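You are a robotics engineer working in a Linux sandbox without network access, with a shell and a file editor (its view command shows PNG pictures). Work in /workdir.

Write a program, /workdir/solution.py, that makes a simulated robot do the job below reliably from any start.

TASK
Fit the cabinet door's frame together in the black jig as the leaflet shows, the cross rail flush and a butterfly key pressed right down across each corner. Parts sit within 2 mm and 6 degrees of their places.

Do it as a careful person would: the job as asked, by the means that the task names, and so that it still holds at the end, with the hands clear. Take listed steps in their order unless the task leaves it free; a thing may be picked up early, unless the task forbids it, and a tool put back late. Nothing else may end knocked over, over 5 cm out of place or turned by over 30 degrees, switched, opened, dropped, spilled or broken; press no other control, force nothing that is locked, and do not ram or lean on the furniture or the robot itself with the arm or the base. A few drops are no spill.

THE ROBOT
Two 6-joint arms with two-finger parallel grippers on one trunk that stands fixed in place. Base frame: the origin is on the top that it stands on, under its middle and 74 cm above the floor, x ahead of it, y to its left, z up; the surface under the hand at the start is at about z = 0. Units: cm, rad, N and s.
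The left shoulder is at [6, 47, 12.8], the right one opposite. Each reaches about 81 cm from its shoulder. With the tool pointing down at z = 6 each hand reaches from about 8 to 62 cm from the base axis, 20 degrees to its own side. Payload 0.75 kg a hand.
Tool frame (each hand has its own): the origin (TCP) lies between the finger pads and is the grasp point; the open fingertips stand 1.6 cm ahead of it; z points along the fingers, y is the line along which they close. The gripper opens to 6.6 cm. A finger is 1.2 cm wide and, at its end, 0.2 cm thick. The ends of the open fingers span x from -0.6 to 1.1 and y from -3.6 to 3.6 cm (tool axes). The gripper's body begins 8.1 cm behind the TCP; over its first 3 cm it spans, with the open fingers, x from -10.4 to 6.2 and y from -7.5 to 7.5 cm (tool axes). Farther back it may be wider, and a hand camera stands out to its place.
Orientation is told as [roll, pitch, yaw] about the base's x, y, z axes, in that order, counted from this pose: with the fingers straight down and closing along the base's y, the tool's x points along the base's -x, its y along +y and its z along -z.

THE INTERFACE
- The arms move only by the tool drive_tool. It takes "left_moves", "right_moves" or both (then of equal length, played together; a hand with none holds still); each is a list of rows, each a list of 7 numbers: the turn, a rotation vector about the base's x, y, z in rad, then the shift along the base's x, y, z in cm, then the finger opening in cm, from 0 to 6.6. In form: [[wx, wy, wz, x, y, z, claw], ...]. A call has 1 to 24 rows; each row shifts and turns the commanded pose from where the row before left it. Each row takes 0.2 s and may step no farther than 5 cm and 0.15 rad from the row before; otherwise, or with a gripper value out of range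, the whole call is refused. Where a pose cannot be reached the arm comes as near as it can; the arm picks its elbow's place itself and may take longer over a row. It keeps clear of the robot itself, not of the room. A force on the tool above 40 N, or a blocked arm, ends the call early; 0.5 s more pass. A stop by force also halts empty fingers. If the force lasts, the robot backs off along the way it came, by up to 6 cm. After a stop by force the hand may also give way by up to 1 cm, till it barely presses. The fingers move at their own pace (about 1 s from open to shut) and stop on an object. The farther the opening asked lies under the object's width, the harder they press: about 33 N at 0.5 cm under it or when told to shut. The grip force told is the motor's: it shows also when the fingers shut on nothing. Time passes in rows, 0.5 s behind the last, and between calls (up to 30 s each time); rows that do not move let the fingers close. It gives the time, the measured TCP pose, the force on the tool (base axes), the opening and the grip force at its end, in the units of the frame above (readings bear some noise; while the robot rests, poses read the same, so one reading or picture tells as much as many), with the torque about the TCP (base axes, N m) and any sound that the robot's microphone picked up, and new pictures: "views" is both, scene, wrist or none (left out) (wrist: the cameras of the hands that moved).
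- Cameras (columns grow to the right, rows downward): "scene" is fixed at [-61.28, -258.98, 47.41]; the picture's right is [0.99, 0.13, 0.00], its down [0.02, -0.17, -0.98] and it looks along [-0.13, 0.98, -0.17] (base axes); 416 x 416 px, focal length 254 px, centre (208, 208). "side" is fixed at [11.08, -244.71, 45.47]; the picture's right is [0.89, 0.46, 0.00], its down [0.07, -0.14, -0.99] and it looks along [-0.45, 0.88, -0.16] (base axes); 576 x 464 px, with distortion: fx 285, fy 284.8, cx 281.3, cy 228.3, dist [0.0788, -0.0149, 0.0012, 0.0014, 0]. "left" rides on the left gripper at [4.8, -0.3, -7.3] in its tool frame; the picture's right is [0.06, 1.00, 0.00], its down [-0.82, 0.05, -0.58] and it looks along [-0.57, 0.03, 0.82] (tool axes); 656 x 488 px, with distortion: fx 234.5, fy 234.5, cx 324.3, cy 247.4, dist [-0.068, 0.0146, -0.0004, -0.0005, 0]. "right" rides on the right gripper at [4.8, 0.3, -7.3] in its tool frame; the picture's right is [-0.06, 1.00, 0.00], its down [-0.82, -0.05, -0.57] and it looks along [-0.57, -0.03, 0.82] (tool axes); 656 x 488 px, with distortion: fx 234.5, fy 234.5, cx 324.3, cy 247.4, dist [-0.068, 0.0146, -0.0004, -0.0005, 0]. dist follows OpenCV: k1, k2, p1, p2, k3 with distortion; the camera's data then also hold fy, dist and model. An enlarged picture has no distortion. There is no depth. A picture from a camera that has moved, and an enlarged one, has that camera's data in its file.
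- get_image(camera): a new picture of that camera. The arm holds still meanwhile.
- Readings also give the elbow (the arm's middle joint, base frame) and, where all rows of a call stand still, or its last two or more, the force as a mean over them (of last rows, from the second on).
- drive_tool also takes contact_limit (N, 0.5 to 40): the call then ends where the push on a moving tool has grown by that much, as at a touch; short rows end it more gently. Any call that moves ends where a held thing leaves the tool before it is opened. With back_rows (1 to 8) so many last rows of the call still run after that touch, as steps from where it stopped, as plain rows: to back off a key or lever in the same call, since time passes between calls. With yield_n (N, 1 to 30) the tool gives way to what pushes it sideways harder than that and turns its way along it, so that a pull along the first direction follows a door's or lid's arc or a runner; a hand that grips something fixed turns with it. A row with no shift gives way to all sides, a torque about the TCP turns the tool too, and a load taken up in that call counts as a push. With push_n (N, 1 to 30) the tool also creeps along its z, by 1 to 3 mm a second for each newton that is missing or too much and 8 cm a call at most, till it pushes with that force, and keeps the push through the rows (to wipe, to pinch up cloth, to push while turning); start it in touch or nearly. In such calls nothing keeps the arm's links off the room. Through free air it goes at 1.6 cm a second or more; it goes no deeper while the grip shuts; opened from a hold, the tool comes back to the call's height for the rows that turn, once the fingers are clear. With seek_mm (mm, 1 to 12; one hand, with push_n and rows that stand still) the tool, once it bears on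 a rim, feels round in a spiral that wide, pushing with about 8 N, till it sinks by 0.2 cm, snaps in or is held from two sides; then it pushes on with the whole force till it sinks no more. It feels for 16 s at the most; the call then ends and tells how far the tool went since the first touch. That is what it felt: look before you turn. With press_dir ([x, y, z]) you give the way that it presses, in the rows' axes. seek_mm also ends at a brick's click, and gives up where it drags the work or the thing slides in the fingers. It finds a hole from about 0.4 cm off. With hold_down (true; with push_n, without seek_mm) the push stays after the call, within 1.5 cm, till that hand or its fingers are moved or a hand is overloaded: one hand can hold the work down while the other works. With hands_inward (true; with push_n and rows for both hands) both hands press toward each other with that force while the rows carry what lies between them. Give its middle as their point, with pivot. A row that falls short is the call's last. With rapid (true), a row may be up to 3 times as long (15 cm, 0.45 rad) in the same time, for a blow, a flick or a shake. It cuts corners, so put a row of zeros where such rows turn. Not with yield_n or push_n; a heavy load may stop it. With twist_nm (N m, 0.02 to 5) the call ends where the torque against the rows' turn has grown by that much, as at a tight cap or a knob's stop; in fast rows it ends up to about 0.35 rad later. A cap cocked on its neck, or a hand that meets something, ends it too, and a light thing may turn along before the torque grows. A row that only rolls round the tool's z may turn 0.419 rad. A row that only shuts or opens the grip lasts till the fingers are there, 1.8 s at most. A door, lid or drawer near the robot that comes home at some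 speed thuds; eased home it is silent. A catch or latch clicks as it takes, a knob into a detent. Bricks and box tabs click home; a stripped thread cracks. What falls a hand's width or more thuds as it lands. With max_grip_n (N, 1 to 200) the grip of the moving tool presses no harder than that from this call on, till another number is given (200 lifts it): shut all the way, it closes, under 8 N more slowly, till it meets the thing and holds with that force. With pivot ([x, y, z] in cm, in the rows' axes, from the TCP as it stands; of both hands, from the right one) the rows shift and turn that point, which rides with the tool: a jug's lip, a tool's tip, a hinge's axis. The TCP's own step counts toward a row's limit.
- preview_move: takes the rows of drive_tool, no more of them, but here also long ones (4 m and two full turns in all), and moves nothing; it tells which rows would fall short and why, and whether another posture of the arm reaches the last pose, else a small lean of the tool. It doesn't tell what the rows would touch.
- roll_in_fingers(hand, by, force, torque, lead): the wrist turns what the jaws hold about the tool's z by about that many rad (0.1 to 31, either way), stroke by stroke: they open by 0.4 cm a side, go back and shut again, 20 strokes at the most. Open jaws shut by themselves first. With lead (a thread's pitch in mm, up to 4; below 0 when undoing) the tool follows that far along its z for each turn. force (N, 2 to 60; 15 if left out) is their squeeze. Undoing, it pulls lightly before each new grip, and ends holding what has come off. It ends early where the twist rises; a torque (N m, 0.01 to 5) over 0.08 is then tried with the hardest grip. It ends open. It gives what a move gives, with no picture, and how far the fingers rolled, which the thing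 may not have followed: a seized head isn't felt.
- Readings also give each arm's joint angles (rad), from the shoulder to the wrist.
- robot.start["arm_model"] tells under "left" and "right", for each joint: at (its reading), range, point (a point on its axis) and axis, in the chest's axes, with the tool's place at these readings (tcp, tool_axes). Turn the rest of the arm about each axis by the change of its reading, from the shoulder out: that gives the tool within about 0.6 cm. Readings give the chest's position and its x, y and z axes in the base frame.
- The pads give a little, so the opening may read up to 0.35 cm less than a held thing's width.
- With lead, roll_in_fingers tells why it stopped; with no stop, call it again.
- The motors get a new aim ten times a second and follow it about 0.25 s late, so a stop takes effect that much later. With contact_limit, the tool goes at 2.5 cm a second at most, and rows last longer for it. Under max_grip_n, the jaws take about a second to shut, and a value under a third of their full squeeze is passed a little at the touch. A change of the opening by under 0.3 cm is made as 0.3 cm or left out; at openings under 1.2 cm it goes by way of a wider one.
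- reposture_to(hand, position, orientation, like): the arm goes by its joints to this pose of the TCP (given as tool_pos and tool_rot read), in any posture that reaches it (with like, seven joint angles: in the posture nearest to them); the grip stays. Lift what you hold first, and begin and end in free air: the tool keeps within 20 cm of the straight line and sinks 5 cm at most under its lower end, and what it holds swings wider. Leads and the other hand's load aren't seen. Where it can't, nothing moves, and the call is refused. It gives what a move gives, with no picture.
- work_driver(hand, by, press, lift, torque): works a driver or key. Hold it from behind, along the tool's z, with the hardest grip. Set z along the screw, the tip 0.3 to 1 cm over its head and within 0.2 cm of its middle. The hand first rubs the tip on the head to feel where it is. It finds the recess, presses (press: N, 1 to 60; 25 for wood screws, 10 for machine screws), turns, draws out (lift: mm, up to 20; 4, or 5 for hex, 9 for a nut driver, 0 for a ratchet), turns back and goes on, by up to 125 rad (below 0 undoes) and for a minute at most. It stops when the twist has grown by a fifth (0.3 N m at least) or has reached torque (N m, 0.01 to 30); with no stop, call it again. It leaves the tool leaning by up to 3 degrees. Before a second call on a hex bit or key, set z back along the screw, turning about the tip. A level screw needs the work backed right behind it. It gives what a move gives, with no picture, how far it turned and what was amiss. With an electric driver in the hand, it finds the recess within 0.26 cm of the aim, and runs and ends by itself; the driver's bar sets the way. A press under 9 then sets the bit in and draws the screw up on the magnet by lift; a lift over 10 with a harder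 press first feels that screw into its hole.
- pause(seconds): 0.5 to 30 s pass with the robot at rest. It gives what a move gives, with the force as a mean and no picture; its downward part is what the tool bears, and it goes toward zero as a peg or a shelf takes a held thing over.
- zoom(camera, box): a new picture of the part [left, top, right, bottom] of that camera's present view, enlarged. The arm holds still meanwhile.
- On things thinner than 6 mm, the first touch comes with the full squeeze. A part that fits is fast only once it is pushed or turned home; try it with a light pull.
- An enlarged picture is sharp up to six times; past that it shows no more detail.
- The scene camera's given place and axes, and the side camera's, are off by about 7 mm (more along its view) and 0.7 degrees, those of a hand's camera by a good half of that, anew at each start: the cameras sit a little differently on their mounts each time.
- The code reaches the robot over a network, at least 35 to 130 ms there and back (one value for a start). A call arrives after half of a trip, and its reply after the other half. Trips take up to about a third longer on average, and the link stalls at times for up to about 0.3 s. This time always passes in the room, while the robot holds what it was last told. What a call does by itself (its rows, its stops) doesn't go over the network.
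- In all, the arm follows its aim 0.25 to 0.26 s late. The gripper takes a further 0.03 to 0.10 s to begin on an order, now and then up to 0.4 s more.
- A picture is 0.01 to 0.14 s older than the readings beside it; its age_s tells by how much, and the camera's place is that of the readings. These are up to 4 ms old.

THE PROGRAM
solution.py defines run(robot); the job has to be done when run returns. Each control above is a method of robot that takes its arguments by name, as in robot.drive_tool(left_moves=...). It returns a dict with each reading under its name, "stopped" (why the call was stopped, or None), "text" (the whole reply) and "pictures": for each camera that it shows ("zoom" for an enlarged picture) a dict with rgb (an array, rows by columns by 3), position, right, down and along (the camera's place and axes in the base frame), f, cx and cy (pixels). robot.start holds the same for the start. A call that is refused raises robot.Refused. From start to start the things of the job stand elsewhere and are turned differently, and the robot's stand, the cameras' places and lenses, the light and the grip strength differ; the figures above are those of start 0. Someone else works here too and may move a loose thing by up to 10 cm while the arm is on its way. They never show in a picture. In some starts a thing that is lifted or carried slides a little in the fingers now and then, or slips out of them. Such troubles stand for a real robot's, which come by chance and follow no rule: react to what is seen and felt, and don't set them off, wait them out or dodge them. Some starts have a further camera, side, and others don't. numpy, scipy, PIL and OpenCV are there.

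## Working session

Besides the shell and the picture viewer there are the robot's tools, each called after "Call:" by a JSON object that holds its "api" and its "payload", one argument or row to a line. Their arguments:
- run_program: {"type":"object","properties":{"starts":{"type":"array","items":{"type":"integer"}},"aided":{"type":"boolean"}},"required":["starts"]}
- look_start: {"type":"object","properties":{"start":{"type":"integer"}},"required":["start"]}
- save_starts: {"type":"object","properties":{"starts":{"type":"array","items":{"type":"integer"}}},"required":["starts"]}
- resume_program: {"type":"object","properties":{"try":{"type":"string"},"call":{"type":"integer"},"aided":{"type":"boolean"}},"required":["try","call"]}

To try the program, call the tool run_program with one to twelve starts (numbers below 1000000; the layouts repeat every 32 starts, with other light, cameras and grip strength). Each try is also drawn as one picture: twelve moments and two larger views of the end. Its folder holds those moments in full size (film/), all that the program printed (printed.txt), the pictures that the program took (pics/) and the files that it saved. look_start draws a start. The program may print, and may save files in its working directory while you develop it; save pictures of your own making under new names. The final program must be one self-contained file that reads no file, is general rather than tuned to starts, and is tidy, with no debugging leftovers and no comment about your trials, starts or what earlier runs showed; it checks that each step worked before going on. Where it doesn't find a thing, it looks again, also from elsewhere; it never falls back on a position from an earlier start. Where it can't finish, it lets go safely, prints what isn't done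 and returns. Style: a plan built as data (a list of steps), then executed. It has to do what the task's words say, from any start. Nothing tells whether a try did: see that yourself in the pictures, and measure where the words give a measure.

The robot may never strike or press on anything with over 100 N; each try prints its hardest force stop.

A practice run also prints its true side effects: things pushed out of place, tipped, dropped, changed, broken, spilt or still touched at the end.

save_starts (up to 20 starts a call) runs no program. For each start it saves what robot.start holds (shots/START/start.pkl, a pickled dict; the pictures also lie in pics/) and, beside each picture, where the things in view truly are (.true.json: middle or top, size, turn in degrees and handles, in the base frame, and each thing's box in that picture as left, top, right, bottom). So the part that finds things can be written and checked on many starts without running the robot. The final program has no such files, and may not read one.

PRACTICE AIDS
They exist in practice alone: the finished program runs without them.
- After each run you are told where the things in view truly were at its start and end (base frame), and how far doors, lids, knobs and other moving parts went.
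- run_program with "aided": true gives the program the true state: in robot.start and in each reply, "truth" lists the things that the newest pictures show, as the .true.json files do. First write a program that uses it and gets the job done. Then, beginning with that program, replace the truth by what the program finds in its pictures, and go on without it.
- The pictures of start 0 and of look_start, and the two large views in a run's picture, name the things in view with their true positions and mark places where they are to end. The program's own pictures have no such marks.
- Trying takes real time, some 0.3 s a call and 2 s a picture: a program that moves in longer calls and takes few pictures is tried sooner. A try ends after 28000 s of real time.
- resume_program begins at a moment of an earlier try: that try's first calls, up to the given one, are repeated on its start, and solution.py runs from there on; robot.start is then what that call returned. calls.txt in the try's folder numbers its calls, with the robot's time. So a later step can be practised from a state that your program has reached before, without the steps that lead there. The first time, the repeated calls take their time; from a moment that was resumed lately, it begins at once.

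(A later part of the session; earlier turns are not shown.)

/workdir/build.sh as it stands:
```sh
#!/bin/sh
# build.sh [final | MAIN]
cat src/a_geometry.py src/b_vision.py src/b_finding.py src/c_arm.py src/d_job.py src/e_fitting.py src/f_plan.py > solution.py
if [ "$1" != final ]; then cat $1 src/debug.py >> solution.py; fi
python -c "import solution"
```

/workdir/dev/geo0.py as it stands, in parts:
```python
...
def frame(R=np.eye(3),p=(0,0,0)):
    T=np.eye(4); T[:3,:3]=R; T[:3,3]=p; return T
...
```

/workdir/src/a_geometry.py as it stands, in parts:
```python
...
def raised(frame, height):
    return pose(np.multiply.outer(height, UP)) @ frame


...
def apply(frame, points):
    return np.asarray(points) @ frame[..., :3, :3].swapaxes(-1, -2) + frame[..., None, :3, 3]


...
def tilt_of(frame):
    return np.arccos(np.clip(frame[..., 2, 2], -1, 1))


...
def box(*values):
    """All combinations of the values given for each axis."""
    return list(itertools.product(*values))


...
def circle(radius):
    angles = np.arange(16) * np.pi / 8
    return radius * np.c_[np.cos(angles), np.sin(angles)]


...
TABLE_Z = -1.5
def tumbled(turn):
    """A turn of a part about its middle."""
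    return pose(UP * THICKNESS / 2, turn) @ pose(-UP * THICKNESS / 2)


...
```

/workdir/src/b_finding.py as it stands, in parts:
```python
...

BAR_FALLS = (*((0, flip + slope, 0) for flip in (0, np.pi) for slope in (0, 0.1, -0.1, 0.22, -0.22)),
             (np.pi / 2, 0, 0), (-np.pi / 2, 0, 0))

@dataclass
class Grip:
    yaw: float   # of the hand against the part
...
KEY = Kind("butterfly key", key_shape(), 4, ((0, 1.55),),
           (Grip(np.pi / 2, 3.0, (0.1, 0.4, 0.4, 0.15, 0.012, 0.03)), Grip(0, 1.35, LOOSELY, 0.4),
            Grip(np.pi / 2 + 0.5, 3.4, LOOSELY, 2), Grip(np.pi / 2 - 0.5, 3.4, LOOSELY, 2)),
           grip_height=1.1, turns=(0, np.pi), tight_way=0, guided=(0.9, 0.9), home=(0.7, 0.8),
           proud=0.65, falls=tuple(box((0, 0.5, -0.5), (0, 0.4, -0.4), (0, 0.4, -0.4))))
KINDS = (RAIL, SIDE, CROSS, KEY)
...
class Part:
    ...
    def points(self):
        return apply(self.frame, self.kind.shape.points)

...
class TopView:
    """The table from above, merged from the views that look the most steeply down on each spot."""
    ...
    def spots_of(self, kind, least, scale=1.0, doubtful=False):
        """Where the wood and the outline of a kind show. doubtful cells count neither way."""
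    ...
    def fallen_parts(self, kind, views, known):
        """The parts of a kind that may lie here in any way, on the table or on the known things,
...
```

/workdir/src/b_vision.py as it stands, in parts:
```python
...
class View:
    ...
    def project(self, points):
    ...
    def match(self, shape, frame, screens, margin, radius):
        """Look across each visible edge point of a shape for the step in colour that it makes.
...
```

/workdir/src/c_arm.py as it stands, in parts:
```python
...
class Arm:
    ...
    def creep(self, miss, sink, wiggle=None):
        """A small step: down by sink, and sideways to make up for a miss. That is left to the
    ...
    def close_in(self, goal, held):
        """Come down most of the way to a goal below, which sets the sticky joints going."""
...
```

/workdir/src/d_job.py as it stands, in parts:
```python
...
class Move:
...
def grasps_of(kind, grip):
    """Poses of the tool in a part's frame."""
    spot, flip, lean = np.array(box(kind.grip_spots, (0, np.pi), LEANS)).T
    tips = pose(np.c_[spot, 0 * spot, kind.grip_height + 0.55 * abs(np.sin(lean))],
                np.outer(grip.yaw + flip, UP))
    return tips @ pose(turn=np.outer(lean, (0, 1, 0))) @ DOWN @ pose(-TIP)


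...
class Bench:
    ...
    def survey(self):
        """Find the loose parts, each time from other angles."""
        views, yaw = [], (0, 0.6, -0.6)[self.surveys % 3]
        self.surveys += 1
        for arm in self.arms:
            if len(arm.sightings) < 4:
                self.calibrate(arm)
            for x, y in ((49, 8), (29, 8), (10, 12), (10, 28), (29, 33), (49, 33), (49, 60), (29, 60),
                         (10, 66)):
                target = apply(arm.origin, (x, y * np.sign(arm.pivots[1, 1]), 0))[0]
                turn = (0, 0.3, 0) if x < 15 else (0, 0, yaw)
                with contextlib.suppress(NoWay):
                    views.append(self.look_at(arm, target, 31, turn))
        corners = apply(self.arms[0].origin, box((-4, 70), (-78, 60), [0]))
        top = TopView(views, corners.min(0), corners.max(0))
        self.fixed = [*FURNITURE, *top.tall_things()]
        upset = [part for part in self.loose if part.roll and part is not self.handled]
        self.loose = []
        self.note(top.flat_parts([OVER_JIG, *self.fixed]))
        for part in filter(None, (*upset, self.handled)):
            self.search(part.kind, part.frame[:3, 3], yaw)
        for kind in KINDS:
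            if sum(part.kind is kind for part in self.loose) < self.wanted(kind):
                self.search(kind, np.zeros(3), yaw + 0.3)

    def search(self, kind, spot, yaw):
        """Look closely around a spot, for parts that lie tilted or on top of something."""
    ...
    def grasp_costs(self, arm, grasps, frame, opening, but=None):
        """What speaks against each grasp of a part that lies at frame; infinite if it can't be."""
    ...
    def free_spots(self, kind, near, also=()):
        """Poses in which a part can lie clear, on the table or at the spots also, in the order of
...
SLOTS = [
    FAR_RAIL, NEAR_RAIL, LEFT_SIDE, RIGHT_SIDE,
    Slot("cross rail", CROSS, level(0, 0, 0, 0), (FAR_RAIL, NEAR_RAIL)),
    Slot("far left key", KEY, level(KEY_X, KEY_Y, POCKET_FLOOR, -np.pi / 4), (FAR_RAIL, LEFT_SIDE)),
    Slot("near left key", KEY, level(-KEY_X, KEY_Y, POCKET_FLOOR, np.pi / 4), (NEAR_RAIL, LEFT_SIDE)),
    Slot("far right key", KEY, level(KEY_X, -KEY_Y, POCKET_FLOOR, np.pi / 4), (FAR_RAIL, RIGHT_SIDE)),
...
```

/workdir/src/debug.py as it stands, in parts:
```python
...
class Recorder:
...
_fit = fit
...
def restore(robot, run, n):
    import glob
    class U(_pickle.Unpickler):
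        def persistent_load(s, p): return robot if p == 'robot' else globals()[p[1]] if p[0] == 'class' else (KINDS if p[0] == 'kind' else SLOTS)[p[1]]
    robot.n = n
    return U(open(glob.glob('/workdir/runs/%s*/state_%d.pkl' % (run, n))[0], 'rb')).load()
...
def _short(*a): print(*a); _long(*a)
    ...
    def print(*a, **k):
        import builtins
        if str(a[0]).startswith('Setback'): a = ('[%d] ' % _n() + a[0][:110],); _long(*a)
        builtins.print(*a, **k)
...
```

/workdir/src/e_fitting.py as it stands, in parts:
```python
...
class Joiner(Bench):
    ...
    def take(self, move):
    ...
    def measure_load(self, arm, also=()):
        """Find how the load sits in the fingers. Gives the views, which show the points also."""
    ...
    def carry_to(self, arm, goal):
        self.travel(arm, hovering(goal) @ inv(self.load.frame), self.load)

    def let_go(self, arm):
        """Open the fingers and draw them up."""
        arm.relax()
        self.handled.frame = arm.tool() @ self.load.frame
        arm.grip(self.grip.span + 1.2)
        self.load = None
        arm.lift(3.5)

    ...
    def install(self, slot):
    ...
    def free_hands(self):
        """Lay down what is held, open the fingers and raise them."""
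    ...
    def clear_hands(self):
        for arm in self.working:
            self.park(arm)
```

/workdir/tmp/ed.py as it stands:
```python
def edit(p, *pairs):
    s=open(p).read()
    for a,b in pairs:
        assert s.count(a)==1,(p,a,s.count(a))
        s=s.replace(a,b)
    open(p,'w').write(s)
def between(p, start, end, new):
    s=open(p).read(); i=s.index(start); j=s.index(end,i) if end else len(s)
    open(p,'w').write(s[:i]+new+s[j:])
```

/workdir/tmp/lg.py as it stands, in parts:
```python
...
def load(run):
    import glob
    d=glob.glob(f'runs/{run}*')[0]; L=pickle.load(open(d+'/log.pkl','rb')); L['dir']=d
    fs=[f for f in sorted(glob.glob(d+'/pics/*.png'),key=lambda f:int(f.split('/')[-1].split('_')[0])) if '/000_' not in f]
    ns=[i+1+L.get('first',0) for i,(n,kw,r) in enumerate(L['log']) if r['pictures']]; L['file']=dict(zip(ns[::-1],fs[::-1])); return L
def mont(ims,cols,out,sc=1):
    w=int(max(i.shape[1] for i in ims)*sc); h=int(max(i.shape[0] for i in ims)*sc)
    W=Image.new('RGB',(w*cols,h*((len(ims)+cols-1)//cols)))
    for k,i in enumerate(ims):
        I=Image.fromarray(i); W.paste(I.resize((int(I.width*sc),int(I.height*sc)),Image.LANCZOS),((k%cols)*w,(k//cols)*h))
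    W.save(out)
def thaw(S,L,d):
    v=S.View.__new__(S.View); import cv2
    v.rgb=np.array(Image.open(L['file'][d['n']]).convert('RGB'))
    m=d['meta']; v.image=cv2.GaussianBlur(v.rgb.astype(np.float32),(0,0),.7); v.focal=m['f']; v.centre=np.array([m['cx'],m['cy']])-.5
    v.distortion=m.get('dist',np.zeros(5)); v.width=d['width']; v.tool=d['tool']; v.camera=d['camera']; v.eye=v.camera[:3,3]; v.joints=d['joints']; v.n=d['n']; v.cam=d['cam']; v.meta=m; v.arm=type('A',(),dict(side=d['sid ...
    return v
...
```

Call:
{"api": "run_program", "payload": {
  "starts": [3,10,5,14],
  "aided": true
}}

```text
start 3: the program ran to its end; ended at 1271 s after 725 calls; force stops 0; side effects: none; picture: runs/055_start3/film.png
truly, at the start (base frame, cm): long maple rail middle [31.5, 21.5, 0.9], turned 0.0 degrees; long maple rail middle [38.6, 28.5, 0.9], turned 1.0 degrees; short maple side middle [31.4, -23.0, 0.9], turned -1.0 degrees; short maple side middle [19.3, -29.5, 0.9], turned 179.0 degrees; walnut cross rail middle [32.7, 43.0, 0.9], turned 77.0 degrees; walnut butterfly key middle [28.7, -37.3, 1.0], turned -18.0 degrees; walnut butterfly key middle [33.1, -30.7, 1.0], turned 115.0 degrees; walnut butterfly key middle [47.4, -29.9, 1.0], turned -129.0 degrees; cabinet door leaflet middle [57.1, -1.7, 13.3], turned -92.0 degrees; new sanding sleeve middle [26.0, 48.5, 3.8], turned -90.0 degrees
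truly, at the end (base frame, cm): long maple rail middle [38.5, -0.1, 2.4], turned 90.0 degrees; long maple rail middle [23.5, 0.0, 2.4], turned -90.0 degrees; short maple side middle [30.9, -11.0, 2.4], turned 0.0 degrees; short maple side middle [31.0, 11.0, 2.4], turned -180.0 degrees; walnut cross rail middle [31.0, -0.1, 2.4], turned 179.0 degrees; walnut butterfly key middle [28.7, -37.3, 1.0], turned -18.0 degrees; walnut butterfly key middle [33.1, -30.7, 1.0], turned 115.0 degrees; walnut butterfly key middle [47.4, -29.9, 1.0], turned -129.0 degrees; spindle knob middle [33.0, 66.0, 18.7], turned -90.0 degrees; worn sanding sleeve middle [33.0, 66.0, 12.4], turned -90.0 degrees; new sanding sleeve middle [26.0, 48.5, 3.8], turned -90.0 degrees; maple guide bar middle [24.5, -82.0, 0.9], turned 0.0 degrees; blue scrap tray middle [29.0, 88.5, 1.8], turned -90.0 degrees; sanding machine leaflet middle [57.3, 87.5, 13.3], turned -90.0 degrees
[71] survey llsscbbbb tall 2 cal [6, 6]
UPSET far rail 2
[121] Setback in 'fit the far rail': upset on purpose
[170] survey llsscbbbb tall 2 cal [6, 8]
[170] TURN long rail 2
l8/0 l11/1 s8/0 s14/0 UPSET right side 2
[404] Setback in 'fit the right side': the right arm was stopped (stopped in row 6 (right hand): the held thing left
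[452] survey scbbbb tall 2 cal [10, 14]
s23/2 UPSET cross rail 2
[557] Setback in 'fit the cross rail': upset on purpose
[606] survey cbbbb tall 2 cal [10, 18]
[606] TURN cross rail -2
c11/1 The frame is fitted together.
calls 725 real 784 s, cpu 192 s

start 10: the program ran to its end; ended at 1454 s after 830 calls; force stops 0; side effects: none; picture: runs/055_start10/film.png
truly, at the start (base frame, cm): long maple rail middle [35.4, 19.6, 0.9], turned -5.0 degrees; long maple rail middle [50.1, 28.2, 0.9], turned 2.0 degrees; short maple side middle [25.4, -25.6, 0.9], turned 128.0 degrees; short maple side middle [50.9, -36.4, 0.9], turned -55.0 degrees; walnut cross rail middle [49.5, 43.2, 0.9], turned 138.0 degrees; walnut butterfly key middle [30.6, -38.6, 1.0], turned -128.0 degrees; walnut butterfly key middle [23.6, -47.7, 1.0], turned -16.0 degrees; walnut butterfly key middle [46.7, -23.4, 1.0], turned -60.0 degrees; cabinet door leaflet middle [61.4, 0.2, 13.3], turned -92.0 degrees
truly, at the end (base frame, cm): long maple rail middle [43.5, 0.1, 2.4], turned 90.0 degrees; long maple rail middle [28.5, 0.0, 2.4], turned -90.0 degrees; short maple side middle [35.9, 11.0, 2.4], turned 180.0 degrees; short maple side middle [36.0, -11.0, 2.4], turned 0.0 degrees; walnut cross rail middle [36.0, 0.0, 2.4], turned 0.0 degrees; walnut butterfly key middle [30.6, -38.6, 1.0], turned -128.0 degrees; walnut butterfly key middle [23.6, -47.7, 1.0], turned -16.0 degrees; walnut butterfly key middle [46.7, -23.4, 1.0], turned -60.0 degrees; spindle knob middle [38.0, 66.0, 18.7], turned -90.0 degrees; clamping washer middle [38.0, 66.0, 17.0], turned -90.0 degrees; worn sanding sleeve middle [38.0, 66.0, 12.4], turned -90.0 degrees; new sanding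 sleeve middle [31.0, 48.5, 3.8], turned -90.0 degrees; maple guide bar middle [29.5, -82.0, 0.9], turned 0.0 degrees; blue scrap tray middle [34.0, 88.5, 1.8], turned -90.0 degrees
[72] survey llsscbbbb tall 2 cal [6, 6]
UPSET far rail 2
[119] Setback in 'fit the far rail': upset on purpose
[168] survey llsscbbbb tall 2 cal [6, 8]
[168] TURN long rail 2
l6/0 l11/0 s9/0 s17/3 UPSET right side 2
[431] Setback in 'fit the right side': upset on purpose
[478] survey scbbbb tall 2 cal [15, 8]
[478] TURN short side -2
s13/0 s13/0 UPSET cross rail 1
[664] Setback in 'fit the cross rail': upset on purpose
[714] survey cbbbb tall 2 cal [17, 12]
[714] TURN cross rail -1
c12/3 The frame is fitted together.
calls 830 real 883 s, cpu 210 s

start 5: the program ran to its end; ended at 1579 s after 855 calls; force stops 0; side effects: none; picture: runs/055_start5/film.png
truly, at the start (base frame, cm): long maple rail middle [35.5, 17.0, 0.9], turned 0.0 degrees; long maple rail middle [21.1, 25.4, 0.9], turned 179.0 degrees; short maple side middle [26.3, -26.3, 0.9], turned 14.0 degrees; short maple side middle [44.1, -45.2, 0.9], turned -177.0 degrees; walnut cross rail middle [31.9, 33.3, 0.9], turned 159.0 degrees; walnut butterfly key middle [19.5, -52.2, 1.0], turned 92.0 degrees; walnut butterfly key middle [31.2, -44.1, 1.0], turned 27.0 degrees; walnut butterfly key middle [42.1, -25.6, 1.0], turned 105.0 degrees; walnut butterfly key middle [53.7, -35.6, 1.0], turned -143.0 degrees; cabinet door leaflet middle [61.8, -4.9, 13.3], turned -90.0 degrees; new sanding sleeve middle [31.0, 43.5, 3.8], turned -90.0 degrees
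truly, at the end (base frame, cm): long maple rail middle [28.5, -5.0, 2.4], turned -90.0 degrees; long maple rail middle [43.5, -5.1, 2.4], turned 90.0 degrees; short maple side middle [36.0, -16.0, 2.4], turned 0.0 degrees; short maple side middle [36.0, 6.0, 2.4], turned 180.0 degrees; walnut cross rail middle [36.0, -5.0, 2.4], turned 180.0 degrees; walnut butterfly key middle [19.5, -52.2, 1.0], turned 92.0 degrees; walnut butterfly key middle [31.2, -44.1, 1.0], turned 27.0 degrees; walnut butterfly key middle [42.1, -25.6, 1.0], turned 105.0 degrees; walnut butterfly key middle [53.7, -35.6, 1.0], turned -143.0 degrees; worn sanding sleeve middle [38.0, 61.0, 12.4], turned -90.0 degrees; new sanding sleeve middle [31.0, 43.5, 3.8], turned -90.0 degrees; blue scrap tray middle [34.0, 83.5, 1.8], turned -90.0 degrees; maple guide bar middle [29.5, -87.0, 0.9], turned 0.0 degrees
[71] survey llsscbbbb tall 2 cal [6, 6]
UPSET far rail 2
[123] Setback in 'fit the far rail': upset on purpose
[172] survey llsscbbbb tall 2 cal [6, 8]
[172] TURN long rail 2
l7/0 l8/0 s10/0 s15/1 UPSET right side 2
[444] Setback in 'fit the right side': upset on purpose
[497] survey scbbbb tall 2 cal [12, 14]
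[497] TURN short side 2
s17/0 UPSET cross rail 1
[655] Setback in 'fit the cross rail': upset on purpose
[704] survey cbbbb tall 2 cal [12, 20]
[704] TURN cross rail -1
c9/0 c13/1 The frame is fitted together.
calls 855 real 926 s, cpu 234 s

start 14: the program ran to its end; ended at 1915 s after 1005 calls; force stops 0; side effects: none; picture: runs/055_start14/film.png
truly, at the start (base frame, cm): long maple rail middle [37.2, 18.4, 0.9], turned 0.0 degrees; long maple rail middle [29.3, 24.2, 0.9], turned 179.0 degrees; short maple side middle [28.8, -30.0, 0.9], turned -83.0 degrees; short maple side middle [16.8, -19.8, 0.9], turned -63.0 degrees; walnut cross rail middle [29.1, 34.7, 0.9], turned 156.0 degrees; walnut butterfly key middle [22.0, -38.9, 1.0], turned 35.0 degrees; walnut butterfly key middle [39.0, -31.5, 1.0], turned -53.0 degrees; walnut butterfly key middle [62.1, -33.8, 1.0], turned 62.0 degrees; cabinet door leaflet middle [61.6, -6.5, 13.3], turned -88.0 degrees; new sanding sleeve middle [31.0, 43.5, 3.8], turned -90.0 degrees
truly, at the end (base frame, cm): long maple rail middle [28.5, -4.9, 2.4], turned -90.0 degrees; long maple rail middle [43.5, -4.9, 2.4], turned 90.0 degrees; short maple side middle [36.0, -16.0, 2.4], turned 0.0 degrees; short maple side middle [36.0, 6.0, 2.4], turned -180.0 degrees; walnut cross rail middle [36.0, -4.9, 2.4], turned 0.0 degrees; walnut butterfly key middle [53.0, -48.3, 1.0], turned -118.0 degrees; walnut butterfly key middle [62.1, -33.8, 1.0], turned 62.0 degrees; new sanding sleeve middle [31.0, 43.5, 3.8], turned -90.0 degrees; maple guide bar middle [29.5, -87.0, 0.9], turned 0.0 degrees
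[71] survey llsscbbbb tall 2 cal [6, 6]
UPSET far rail 2
[123] Setback in 'fit the far rail': upset on purpose
[170] survey llsscbbbb tall 2 cal [6, 8]
[170] TURN long rail 2
l8/0 l10/0 l11/0 s12/0 [404] Setback in 'fit the left side': the left arm was stopped (stopped in row 6 (left hand): the held thing left th
[450] survey sscbbbb tall 2 cal [12, 10]
s12/1 UPSET right side 2
[541] Setback in 'fit the right side': upset on purpose
[588] survey scbbbb tall 2 cal [16, 10]
[588] TURN short side 2
s15/0 UPSET cross rail 1
[741] Setback in 'fit the cross rail': upset on purpose
[795] survey bbbb tall 2 cal [16, 18]
[795] Setback in 'fit the cross rail': no cross rail is to be seen
[844] survey cbbbb tall 2 cal [16, 20]
[844] TURN cross rail -1
c15/0 c12/0 The frame is fitted together.
calls 1005 real 1122 s, cpu 307 s
```

```bash
cd /workdir && grep -v checkpoint runs/055_start14/long.txt | sed -n '/741. Setback/,/TURN/p' | cut -c1-170; cat > tmp/c5.py <<'EOF'
import sys,glob,time; sys.path[:0]=['tmp']
from lg import *; import solution as S, cv2, itertools
class R: pass
run,call=sys.argv[1].split(':'); call=int(call); L=load(run)
st=sorted(int(f.split('_')[-1][:-4]) for f in glob.glob(L['dir']+'/state_*.pkl')); n0=max(s for s in st if s<call-1)
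j,kind,spot,yaw=S.restore(R(),run,n0)
N=[n for n in L['notes'] if n[1]=='JIG' and n0<n[3][0]['n']<=call]
vs=[thaw(S,L,n[3][0]) for n in N[:2]]
known=[*j.fitted.values(),*(p for p in j.loose if p.kind is not kind)]
log=[]
def fit(*a,**k):
    f=S._fit(*a,**k); log.append((a[4][-1],f)); return f
S.fit=fit; top=S.TopView(vs[:1],spot-24,spot+24)
print([(round(float(s),2),f[:2,3].round().tolist()) for s,f in itertools.islice(top.spots_of(kind,0.2,1.06),8)])
P=list(top.fallen_parts(kind,vs,known))
for r in (0.5,0.2):
    for _,f in sorted([x for x in log if x[0]==r],key=lambda x:-x[1].evidence)[:4]: print(r,f.frame[:3,3].round(1),f.frame[2,:3].round(2),'%.2f'%f.score,f.count)
f=max((x[1] for x in log if x[0]==0.2),key=lambda f:f.evidence); ims=[]
for v in vs:
    p,a,fo,s,px=v.match(kind.shape,f.frame,(),0.25,0.2); U=v.project(S.apply(f.frame,p)); lo=np.maximum(U.min(0)-15,0).astype(int); hi=(U.max(0)+15).astype(int)
    k=550/max(hi-lo); im=cv2.resize(v.rgb[lo[1]:hi[1],lo[0]:hi[0]],None,fx=k,fy=k,interpolation=cv2.INTER_CUBIC); ims.append(im.copy())
    for u,ff,ss,pp in zip(U,fo,s,px):
        col=(255,0,0) if ss<=.05 else (0,255,0) if abs(ff)<1.3*np.hypot(.5*pp,.04) else (255,255,0)
        cv2.circle(im,tuple(((u-lo+.5)*k).astype(int)),2,col,-1)
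    ims.append(im)
mont(ims,4,'tmp/a.png')
EOF
./build.sh; python tmp/c5.py 055_start14:790
```

```text
[741] Setback in 'fit the cross rail': upset on purpose
  [790] entered cross rail C0.40/475 C0.36/588 C0.33/588 0.18 0.03 -0.00 0.03 0.06 0.03 False
  [790] search cross rail -18 -12 4 cpu 17 
  [795] entered cross rail C0.34/588 C0.33/588 C0.35/588 -0.18 0.22 0.94 0.10 0.05 0.03 False
  [795] search cross rail 0 0 0 cpu 15 
[795] survey bbbb tall 2 cal [16, 18]
[795] Setback in 'fit the cross rail': no cross rail is to be seen
  [844] entered cross rail C0.42/335 C0.32/410 C0.30/408 -0.05 0.38 -0.07 0.15 -0.02 -0.01 False
  [844] search cross rail -18 -12 4 cpu 17 -20.4 -14.0 -0.1 t1.52
[844] survey cbbbb tall 2 cal [16, 20]
[844] TURN cross rail -1
[(0.57, [-20.0, -15.0]), (0.51, [-22.0, -15.0]), (0.48, [-17.0, -15.0]), (0.39, [-25.0, -15.0]), (0.36, [-15.0, -15.0]), (0.28, [-2.0, 9.0]), (0.28, [-27.0, -16.0]), (0.28, [-9.0, 1.0])]
0.5 [-20.3 -14.3  -0.5] [-0.02 -0.92  0.4 ] 0.77 588
0.5 [-20.4 -16.1   0.5] [ 0.03  0.87 -0.49] 0.72 588
0.5 [-20.2 -13.8   1.2] [ 0.02 -1.   -0.05] 0.70 588
0.5 [-20.2 -14.4  -0.1] [-0.09 -0.91  0.41] 0.69 588
0.2 [-11.3   0.5   1.3] [ 0.    0.72 -0.69] 0.69 686
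0.2 [-8.8  1.6 -2.1] [0.   0.31 0.95] 0.98 199
0.2 [-20.2 -13.6   1.6] [ 0.06 -0.96 -0.27] 0.66 588
0.2 [-7.6  1.6 -1.2] [-0.   -1.   -0.08] 0.97 150
```

View /workdir/tmp/a.png

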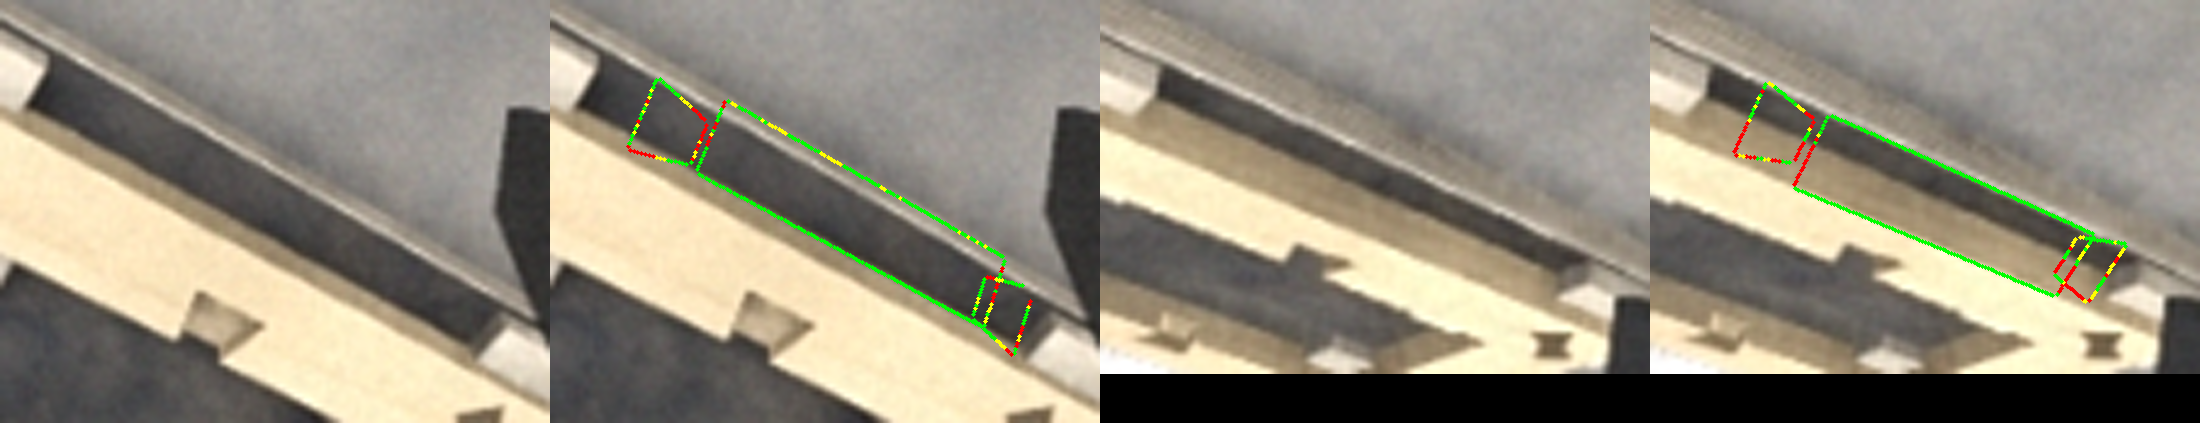

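```bash
cd /workdir && python - <<'EOF'
import glob,re
for f in sorted(glob.glob('/workdir/runs/*/long.txt')):
    r=f.split('/')[3]; n=0; cur=''; last=''
    for l in open(f):
        if re.search(r'\] locate',l): last='loc'
        elif '] load' in l:
            if last=='loc': n+=1; cur=re.search(r'w [\d.]+ (\w)',l)[1]
            last='load'
        if 'STOPPED' in l and 'held thing' in l or 'slipped out' in l: print(r,'lift',n,cur,l.strip()[:60])
EOF
```

```text
037_start1 lift 6 C [347] STOPPED stopped in row 11 (left hand): the held thing 
037_start2 lift 10 K [513] STOPPED stopped in row 9 (right hand): the held thing 
039_start0 lift 4 S [260] STOPPED stopped in row 6 (left hand): the held thing l
046_start2 lift 4 S [256] STOPPED stopped in row 6 (left hand): the held thing l
046_start9 lift 4 S [210] STOPPED stopped in row 14 (left hand): the held thing 
047_start17 lift 1 R [127] STOPPED stopped in row 5 (right hand): the held thing 
047_start17 lift 6 S [445] STOPPED stopped in row 6 (left hand): the held thing l
047_start17 lift 7 C [545] STOPPED stopped in row 5 (right hand): the held thing 
048_start23 lift 2 R [165] STOPPED stopped in row 6 (right hand): the held thing 
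051_start27 lift 5 C [256] STOPPED stopped in row 13 (left hand): the held thing 
055_start14 lift 8 S [404] STOPPED stopped in row 6 (left hand): the held thing l
055_start3 lift 8 S [404] STOPPED stopped in row 6 (right hand): the held thing 
```

```bash
cd /workdir && grep -v checkpoint runs/037_start2/long.txt | grep -B7 -A6 "513\] STOPPED" | cut -c1-200; cat tmp/so.py | head -30
```

```text
  [475] locate K0.76/70 0.45 0.14 -0.23 -0.01
  [481] locate K0.87/70 -0.01 0.01 0.10 0.03
  [489] load w 2.89 K0.98/44 K0.95/44 K0.98/44 0.027 0.076 0.525 -0.026 -0.000 -0.005
  [492] load w 2.89 K0.89/44 K0.91/44 K0.86/44 0.001 -0.048 0.046 -0.025 -0.001 0.000
  [492] gauge J0.93/59 R0.89/84 S0.89/88 0.015 0.172 -0.013 0.000 0.000 -0.032
  [510] STOPPED stopped in row 9 (right hand): the force on the tool passed its limit at 44 N (the readings are from after the stop); the commanded pose is now the measured one
[510] Setback in 'fit the near right key': the right arm was stopped (stopped in row 9 (right hand): the force on th
  [513] STOPPED stopped in row 9 (right hand): the held thing left the tool; the commanded pose is now the measured one
[513] Setback in 'free the hands': the right arm was stopped (stopped in row 9 (right hand): the held thing left the
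[561] Setback in 'look over the table': the right arm was stopped (None)
[607] Setback in 'look over the table': the right arm was stopped (None)
[653] Setback in 'look over the table': the right arm was stopped (None)
[701] Setback in 'look over the table': the right arm was stopped (None)
import sys,glob; sys.path[:0]=['tmp']
from lg import *
for d in sorted(glob.glob('runs/*/log.pkl')):
    if int(d.split('/')[1][:3])<int(sys.argv[1]): continue
    try: L=pickle.load(open(d,'rb'))
    except Exception as e: continue
    log=L['log']
    for i,(n,kw,r) in enumerate(log):
        if r.get('stopped') and 'held thing' in r['stopped']:
            def th(r):
                t=r.get('truth') or []
                return {(x['name'],tuple(x['centre'])):x for x in (t['things'] if isinstance(t,dict) else t) if 'maple' in x['name'] or 'walnut' in x['name']}
            old={}
            for q in log[:i]: old.update(th(q[2]))
            new=[x for k,x in th(r).items() if k not in th(log[i-1][2])]
            sd='left' if 'left_moves' in kw else 'right'
            print(d.split('/')[1],i+1,r['stopped'][:18],len(kw[sd+'_moves']),'tool',r[sd+'_tool_pos'],np.round(r[sd+'_tool_rot'],2),[(x['name'][-9:],x['centre'],[v for a,v in x.items() if 'turn' in a or 'yaw' in a or 'tilt' in a]) for x in new][:2])
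```

```bash
cd /workdir && python - <<'EOF'
import sys; sys.path.insert(0,'tmp')
from ed import *
between('src/b_finding.py','BAR_FALLS = ','@dataclass\nclass Grip','''ON_EDGE = box((np.pi / 2, -np.pi / 2), [0], [0])
BAR_FALLS = (*box([0], np.add.outer((0, np.pi), (0, 0.1, -0.1, 0.22, -0.22)).flat, [0]), *ON_EDGE)
KEY_FALLS = (*box((0, 0.5, -0.5), (0, 0.4, -0.4), (0, 0.4, -0.4)), *ON_EDGE, (0, np.pi / 2, 0))


''')
edit('src/b_finding.py',('falls=tuple(box((0, 0.5, -0.5), (0, 0.4, -0.4), (0, 0.4, -0.4))))','falls=KEY_FALLS)'))
edit('src/d_job.py',('if part.roll and part is not self.handled]','if tilt_of(part.frame) > 0.7 and part is not self.handled]'))
EOF
cat > tmp/main.py <<'EOF'
def topple(j, turn, g):
    grip = KEY.grips[g]; G = grasps_of(KEY, grip); best = (np.inf,)
    spots = []
    for f in itertools.islice(j.free_spots(KEY, [np.array([-8, -30, 0])]), 16):
        f = f @ tumbled(turn); spots.append(raised(f, TABLE_Z - Part(KEY, f).points[:, 2].min()))
    for arm in j.arms:
        lay = np.array([j.grasp_costs(arm, G, f, grip.span + 1.2) for f in spots])
        for p in j.loose:
            c = lay + j.grasp_costs(arm, G, p.frame, grip.span + 1.2, p)
            a, b = np.unravel_index(c.argmin(), c.shape)
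            if c[a, b] < best[0]: best = (c[a, b], p, arm, grip, G[b], spots[a])
    m = Move(*best); _short('topple cost', m.cost); j.take(m); j.carry_to(m.arm, m.goal); j.measure_load(m.arm)
    m.arm.close_in(raised(m.goal, .8), j.load.frame)
    for _ in range(25):
        miss = m.arm.miss(m.goal, j.load.frame)
        if m.arm.push < 3 and m.arm.pushed < .3: m.arm.creep(miss, .3)
    j.let_go(m.arm); _short('toppled at', m.goal[:3, 3])
    for q in [q for q in j.loose]: pass
    return m.goal[:3, 3]
def run(robot):
    j = restore(robot, '051_start31', 336)
    for a in j.arms: a.robot = robot
    for slot, turn, g in ((SLOTS[7], (np.pi / 2, 0, 0), 0), (SLOTS[8], (0, np.pi / 2, 0), 1)):
        at = topple(j, turn, g)
        for k in range(3):
            try:
                j.free_hands(); j.survey()
                j.loose.sort(key=lambda p: norm(p.frame[:3, 3] - at)); _short(j.loose[0].frame[:3], j.loose[0].seen.score)
                rest = j.loose[1:]; del j.loose[1:]; j.fixed = j.fixed + [b for p in rest for b in p.blocks]
                try: j.install(slot)
                finally: j.loose += rest; j.fixed = j.fixed[:-len(rest)]
                break
            except Trouble as e: _short('trouble', e)
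    j.clear_hands()
EOF
./build.sh tmp/main.py
```

```text
(no output)
```

Call:
{"api": "resume_program", "payload": {
  "try": "051_start31",
  "call": 336,
  "aided": true
}}

```text
start 31: the program ran to its end; ended at 1184 s after 372 calls; force stops 0; side effects: none; picture: runs/056_start31/film.png
truly, at the start (base frame, cm): long maple rail middle [36.8, 20.7, 0.9], turned 1.0 degrees; long maple rail middle [32.3, 27.7, 0.9], turned 1.0 degrees; short maple side middle [16.9, -20.6, 0.9], turned 0.0 degrees; short maple side middle [30.5, -27.4, 0.9], turned -177.0 degrees; walnut cross rail middle [35.3, 36.8, 0.9], turned 172.0 degrees; walnut butterfly key middle [17.4, -27.7, 1.0], turned 7.0 degrees; walnut butterfly key middle [14.9, -35.2, 1.0], turned 136.0 degrees; walnut butterfly key middle [29.5, -34.5, 1.0], turned -108.0 degrees; walnut butterfly key middle [41.0, -35.9, 1.0], turned 139.0 degrees; cabinet door leaflet middle [55.2, -6.7, 13.3], turned -96.0 degrees
truly, at the end (base frame, cm): long maple rail middle [23.5, 0.0, 2.4], turned -90.0 degrees; long maple rail middle [38.5, 0.0, 2.4], turned 90.0 degrees; short maple side middle [31.0, -11.0, 2.4], turned 0.0 degrees; short maple side middle [30.9, 11.0, 2.4], turned 180.0 degrees; walnut cross rail middle [31.0, 0.0, 2.4], turned 0.0 degrees; walnut butterfly key middle [38.3, -10.7, 3.1], turned 45.0 degrees; walnut butterfly key middle [23.7, -10.8, 3.1], turned -45.0 degrees; walnut butterfly key middle [29.5, -34.5, 1.0], turned -108.0 degrees; spindle knob middle [33.0, 66.0, 18.7], turned -90.0 degrees; clamping washer middle [33.0, 66.0, 17.0], turned -90.0 degrees; worn sanding sleeve middle [33.0, 66.0, 12.4], turned -90.0 degrees; new sanding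 sleeve middle [26.0, 48.5, 3.8], turned -90.0 degrees; maple guide bar middle [24.5, -82.0, 0.9], turned 0.0 degrees; blue scrap tray middle [29.0, 88.5, 1.8], turned -90.0 degrees
topple cost 4.9445200267001255
toppled at [ -8.727 -30.838  -0.66 ]
[420] survey bbbb tall 2 cal [14, 10]
[[ -0.002   0.034   0.999  -8.613]
 [  1.      0.002   0.002 -31.033]
 [ -0.002   0.999  -0.034  -0.759]] 0.923469387755102
b10/0 b9/0 topple cost 4.943666825404197
toppled at [-12.189 -31.344  -0.   ]
[595] survey bb tall 2 cal [16, 14]
[[ -0.714  -0.7     0.016 -16.096]
 [  0.7    -0.714   0.01  -35.276]
 [  0.004   0.018   1.     -1.592]] 0.9234449760765551
trouble the butterfly key is no longer where it was
[648] survey bb tall 2 cal [18, 14]
[[ -0.705  -0.709   0.002 -16.027]
 [  0.709  -0.705   0.001 -35.256]
 [  0.001   0.002   1.     -1.523]] 0.9064748201438849
b10/0 calls 708 real 408 s, cpu 145 s
```

```bash
cd /workdir && grep -v checkpoint runs/056_start31/long.txt | sed -n '/toppled at .-12/,$p' | cut -c1-190; ls runs/056_start31/state*| tr '\n' ' '; python tmp/ov.py 056_start31 586 600 0.7 3
```

```text
toppled at [-12.189 -31.344  -0.   ]
  [589] entered butterfly key K0.62/81 K0.17/103 K0.08/115 0.06 -0.03 -0.32 -0.03 0.02 0.00 False
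  [589] entered butterfly key K0.57/86 K0.38/66 K0.14/110 -0.11 0.09 -0.16 0.05 0.14 -0.01 False
  [589] entered butterfly key K0.30/168 K0.20/180 K0.17/211 0.09 0.04 -0.16 -0.09 0.02 -0.00 False
  [589] search butterfly key -12 -31 -0 cpu 20 -1.4 -34.5 -1.6 t0.02 | -16.1 -35.3 -1.6 t0.02
  [595] entered butterfly key K0.56/156 K0.37/164 K0.54/197 -0.02 -0.18 -0.25 -0.01 -0.07 -0.00 False
  [595] entered butterfly key K0.48/155 K0.39/162 K0.40/169 -0.11 0.02 0.14 -0.03 0.10 -0.01 False
  [595] entered butterfly key K0.29/171 K0.20/206 K0.15/199 -0.24 0.18 0.13 -0.02 -0.07 -0.02 False
  [595] search butterfly key 0 0 0 cpu 20 -1.4 -34.5 -1.6 t0.02 | -16.1 -35.3 -1.6 t0.02
[595] survey bb tall 2 cal [16, 14]
[[ -0.714  -0.7     0.016 -16.096]
 [  0.7    -0.714   0.01  -35.276]
 [  0.004   0.018   1.     -1.592]] 0.9234449760765551
[595] near right key right span 3.0 cost 0.8 lean 0.30 spot 0.0 
trouble the butterfly key is no longer where it was
  [648] entered butterfly key K0.54/166 K0.44/192 K0.54/252 -0.06 -0.09 1.23 -0.07 -0.11 -0.02 False
  [648] entered butterfly key K0.61/147 K0.30/165 K0.30/183 -0.02 0.08 -0.56 -0.03 -0.00 0.01 False
  [648] entered butterfly key K0.33/171 K0.26/202 K0.25/224 -0.11 0.14 0.16 -0.01 -0.11 -0.01 False
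  [648] search butterfly key 0 0 0 cpu 21 -1.5 -34.5 -1.5 t0.00 | -16.0 -35.3 -1.5 t0.00
[648] survey bb tall 2 cal [18, 14]
[[ -0.705  -0.709   0.002 -16.027]
 [  0.709  -0.705   0.001 -35.256]
 [  0.001   0.002   1.     -1.523]] 0.9064748201438849
[648] near right key right span 3.0 cost 1.9 lean 0.30 spot 0.0 
  [652] locate K0.70/70 -0.06 0.01 -0.08 0.00
  [658] locate K0.93/70 0.11 0.08 -0.13 0.02
  [669] load w 2.88 K0.96/70 K0.96/70 K0.96/70 K0.94/70 -0.010 -0.125 -0.029 -0.029 -0.001 0.004
  [673] load w 2.88 K0.93/70 K0.93/70 K0.94/70 K0.86/70 -0.005 0.029 -0.022 0.024 -0.001 0.002
  [673] gauge J0.88/75 R0.97/205 S0.92/155 -0.037 -0.063 0.057 0.000 0.000 -0.024
  [685] settle True n 10 wig 0 1.1,-0.3,14.0(0) -0.2,1.5,14.5(0) -1.0,-0.5,13.7(-1) -0.8,0.1,14.0(-1) -0.2,1.0,10.8(-0) 0.2,1.1,9.2(0) 0.2,1.2,7.5(1) 0.1,1.3,6.9(4) 4 6 -2 F -3 -3 7
  [689] entered butterfly key K0.99/70 K0.91/70 K0.47/70 -0.01 0.07 -0.01 0.04 0.00 0.00 True
  [707] confirm near right key True K0.82/154 K0.80/154 K0.48/163 -0.03 -0.09 0.08 0.011 0.012 0.007
runs/056_start31/state_371.pkl runs/056_start31/state_416.pkl runs/056_start31/state_420.pkl runs/056_start31/state_475.pkl runs/056_start31/state_542.pkl runs/056_start31/state_585.pkl runs/056_start31/state_589.pkl runs/056_start31/state_595.pkl runs/056_start31/state_599.pkl runs/056_start31/state_642.pkl runs/056_start31/state_648.pkl runs/056_start31/state_673.pkl 
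```

View /workdir/tmp/a.png

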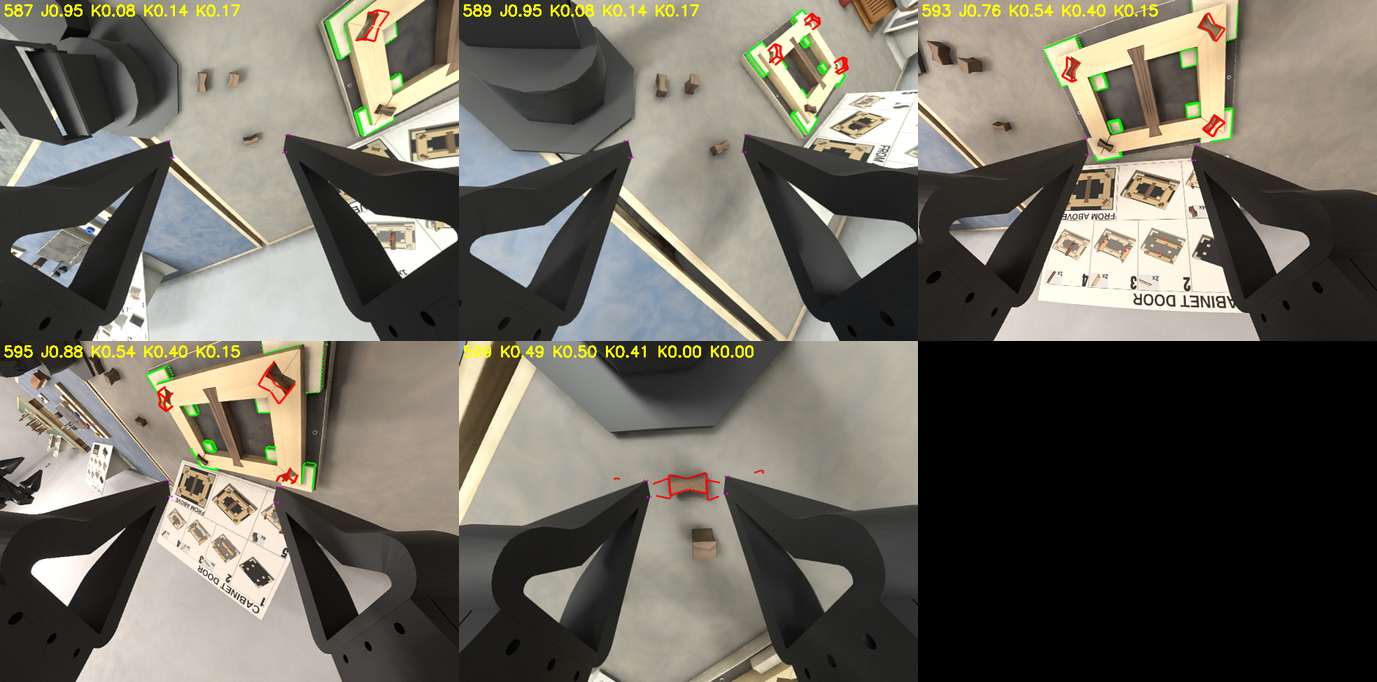

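```bash
cd /workdir; ls; wc -l src/*.py; cat build.sh; ls runs | tail -5
```

```text
build.sh
dev
pics
runs
shots
solution.py
src
start0
tmp
  303 src/a_geometry.py
  178 src/b_finding.py
  159 src/b_vision.py
  322 src/c_arm.py
  324 src/d_job.py
  118 src/debug.py
  317 src/e_fitting.py
   51 src/f_plan.py
 1772 total
#!/bin/sh
# build.sh [final | MAIN]
cat src/a_geometry.py src/b_vision.py src/b_finding.py src/c_arm.py src/d_job.py src/e_fitting.py src/f_plan.py > solution.py
if [ "$1" != final ]; then cat $1 src/debug.py >> solution.py; fi
python -c "import solution"
055_start10
055_start14
055_start3
055_start5
056_start31
```

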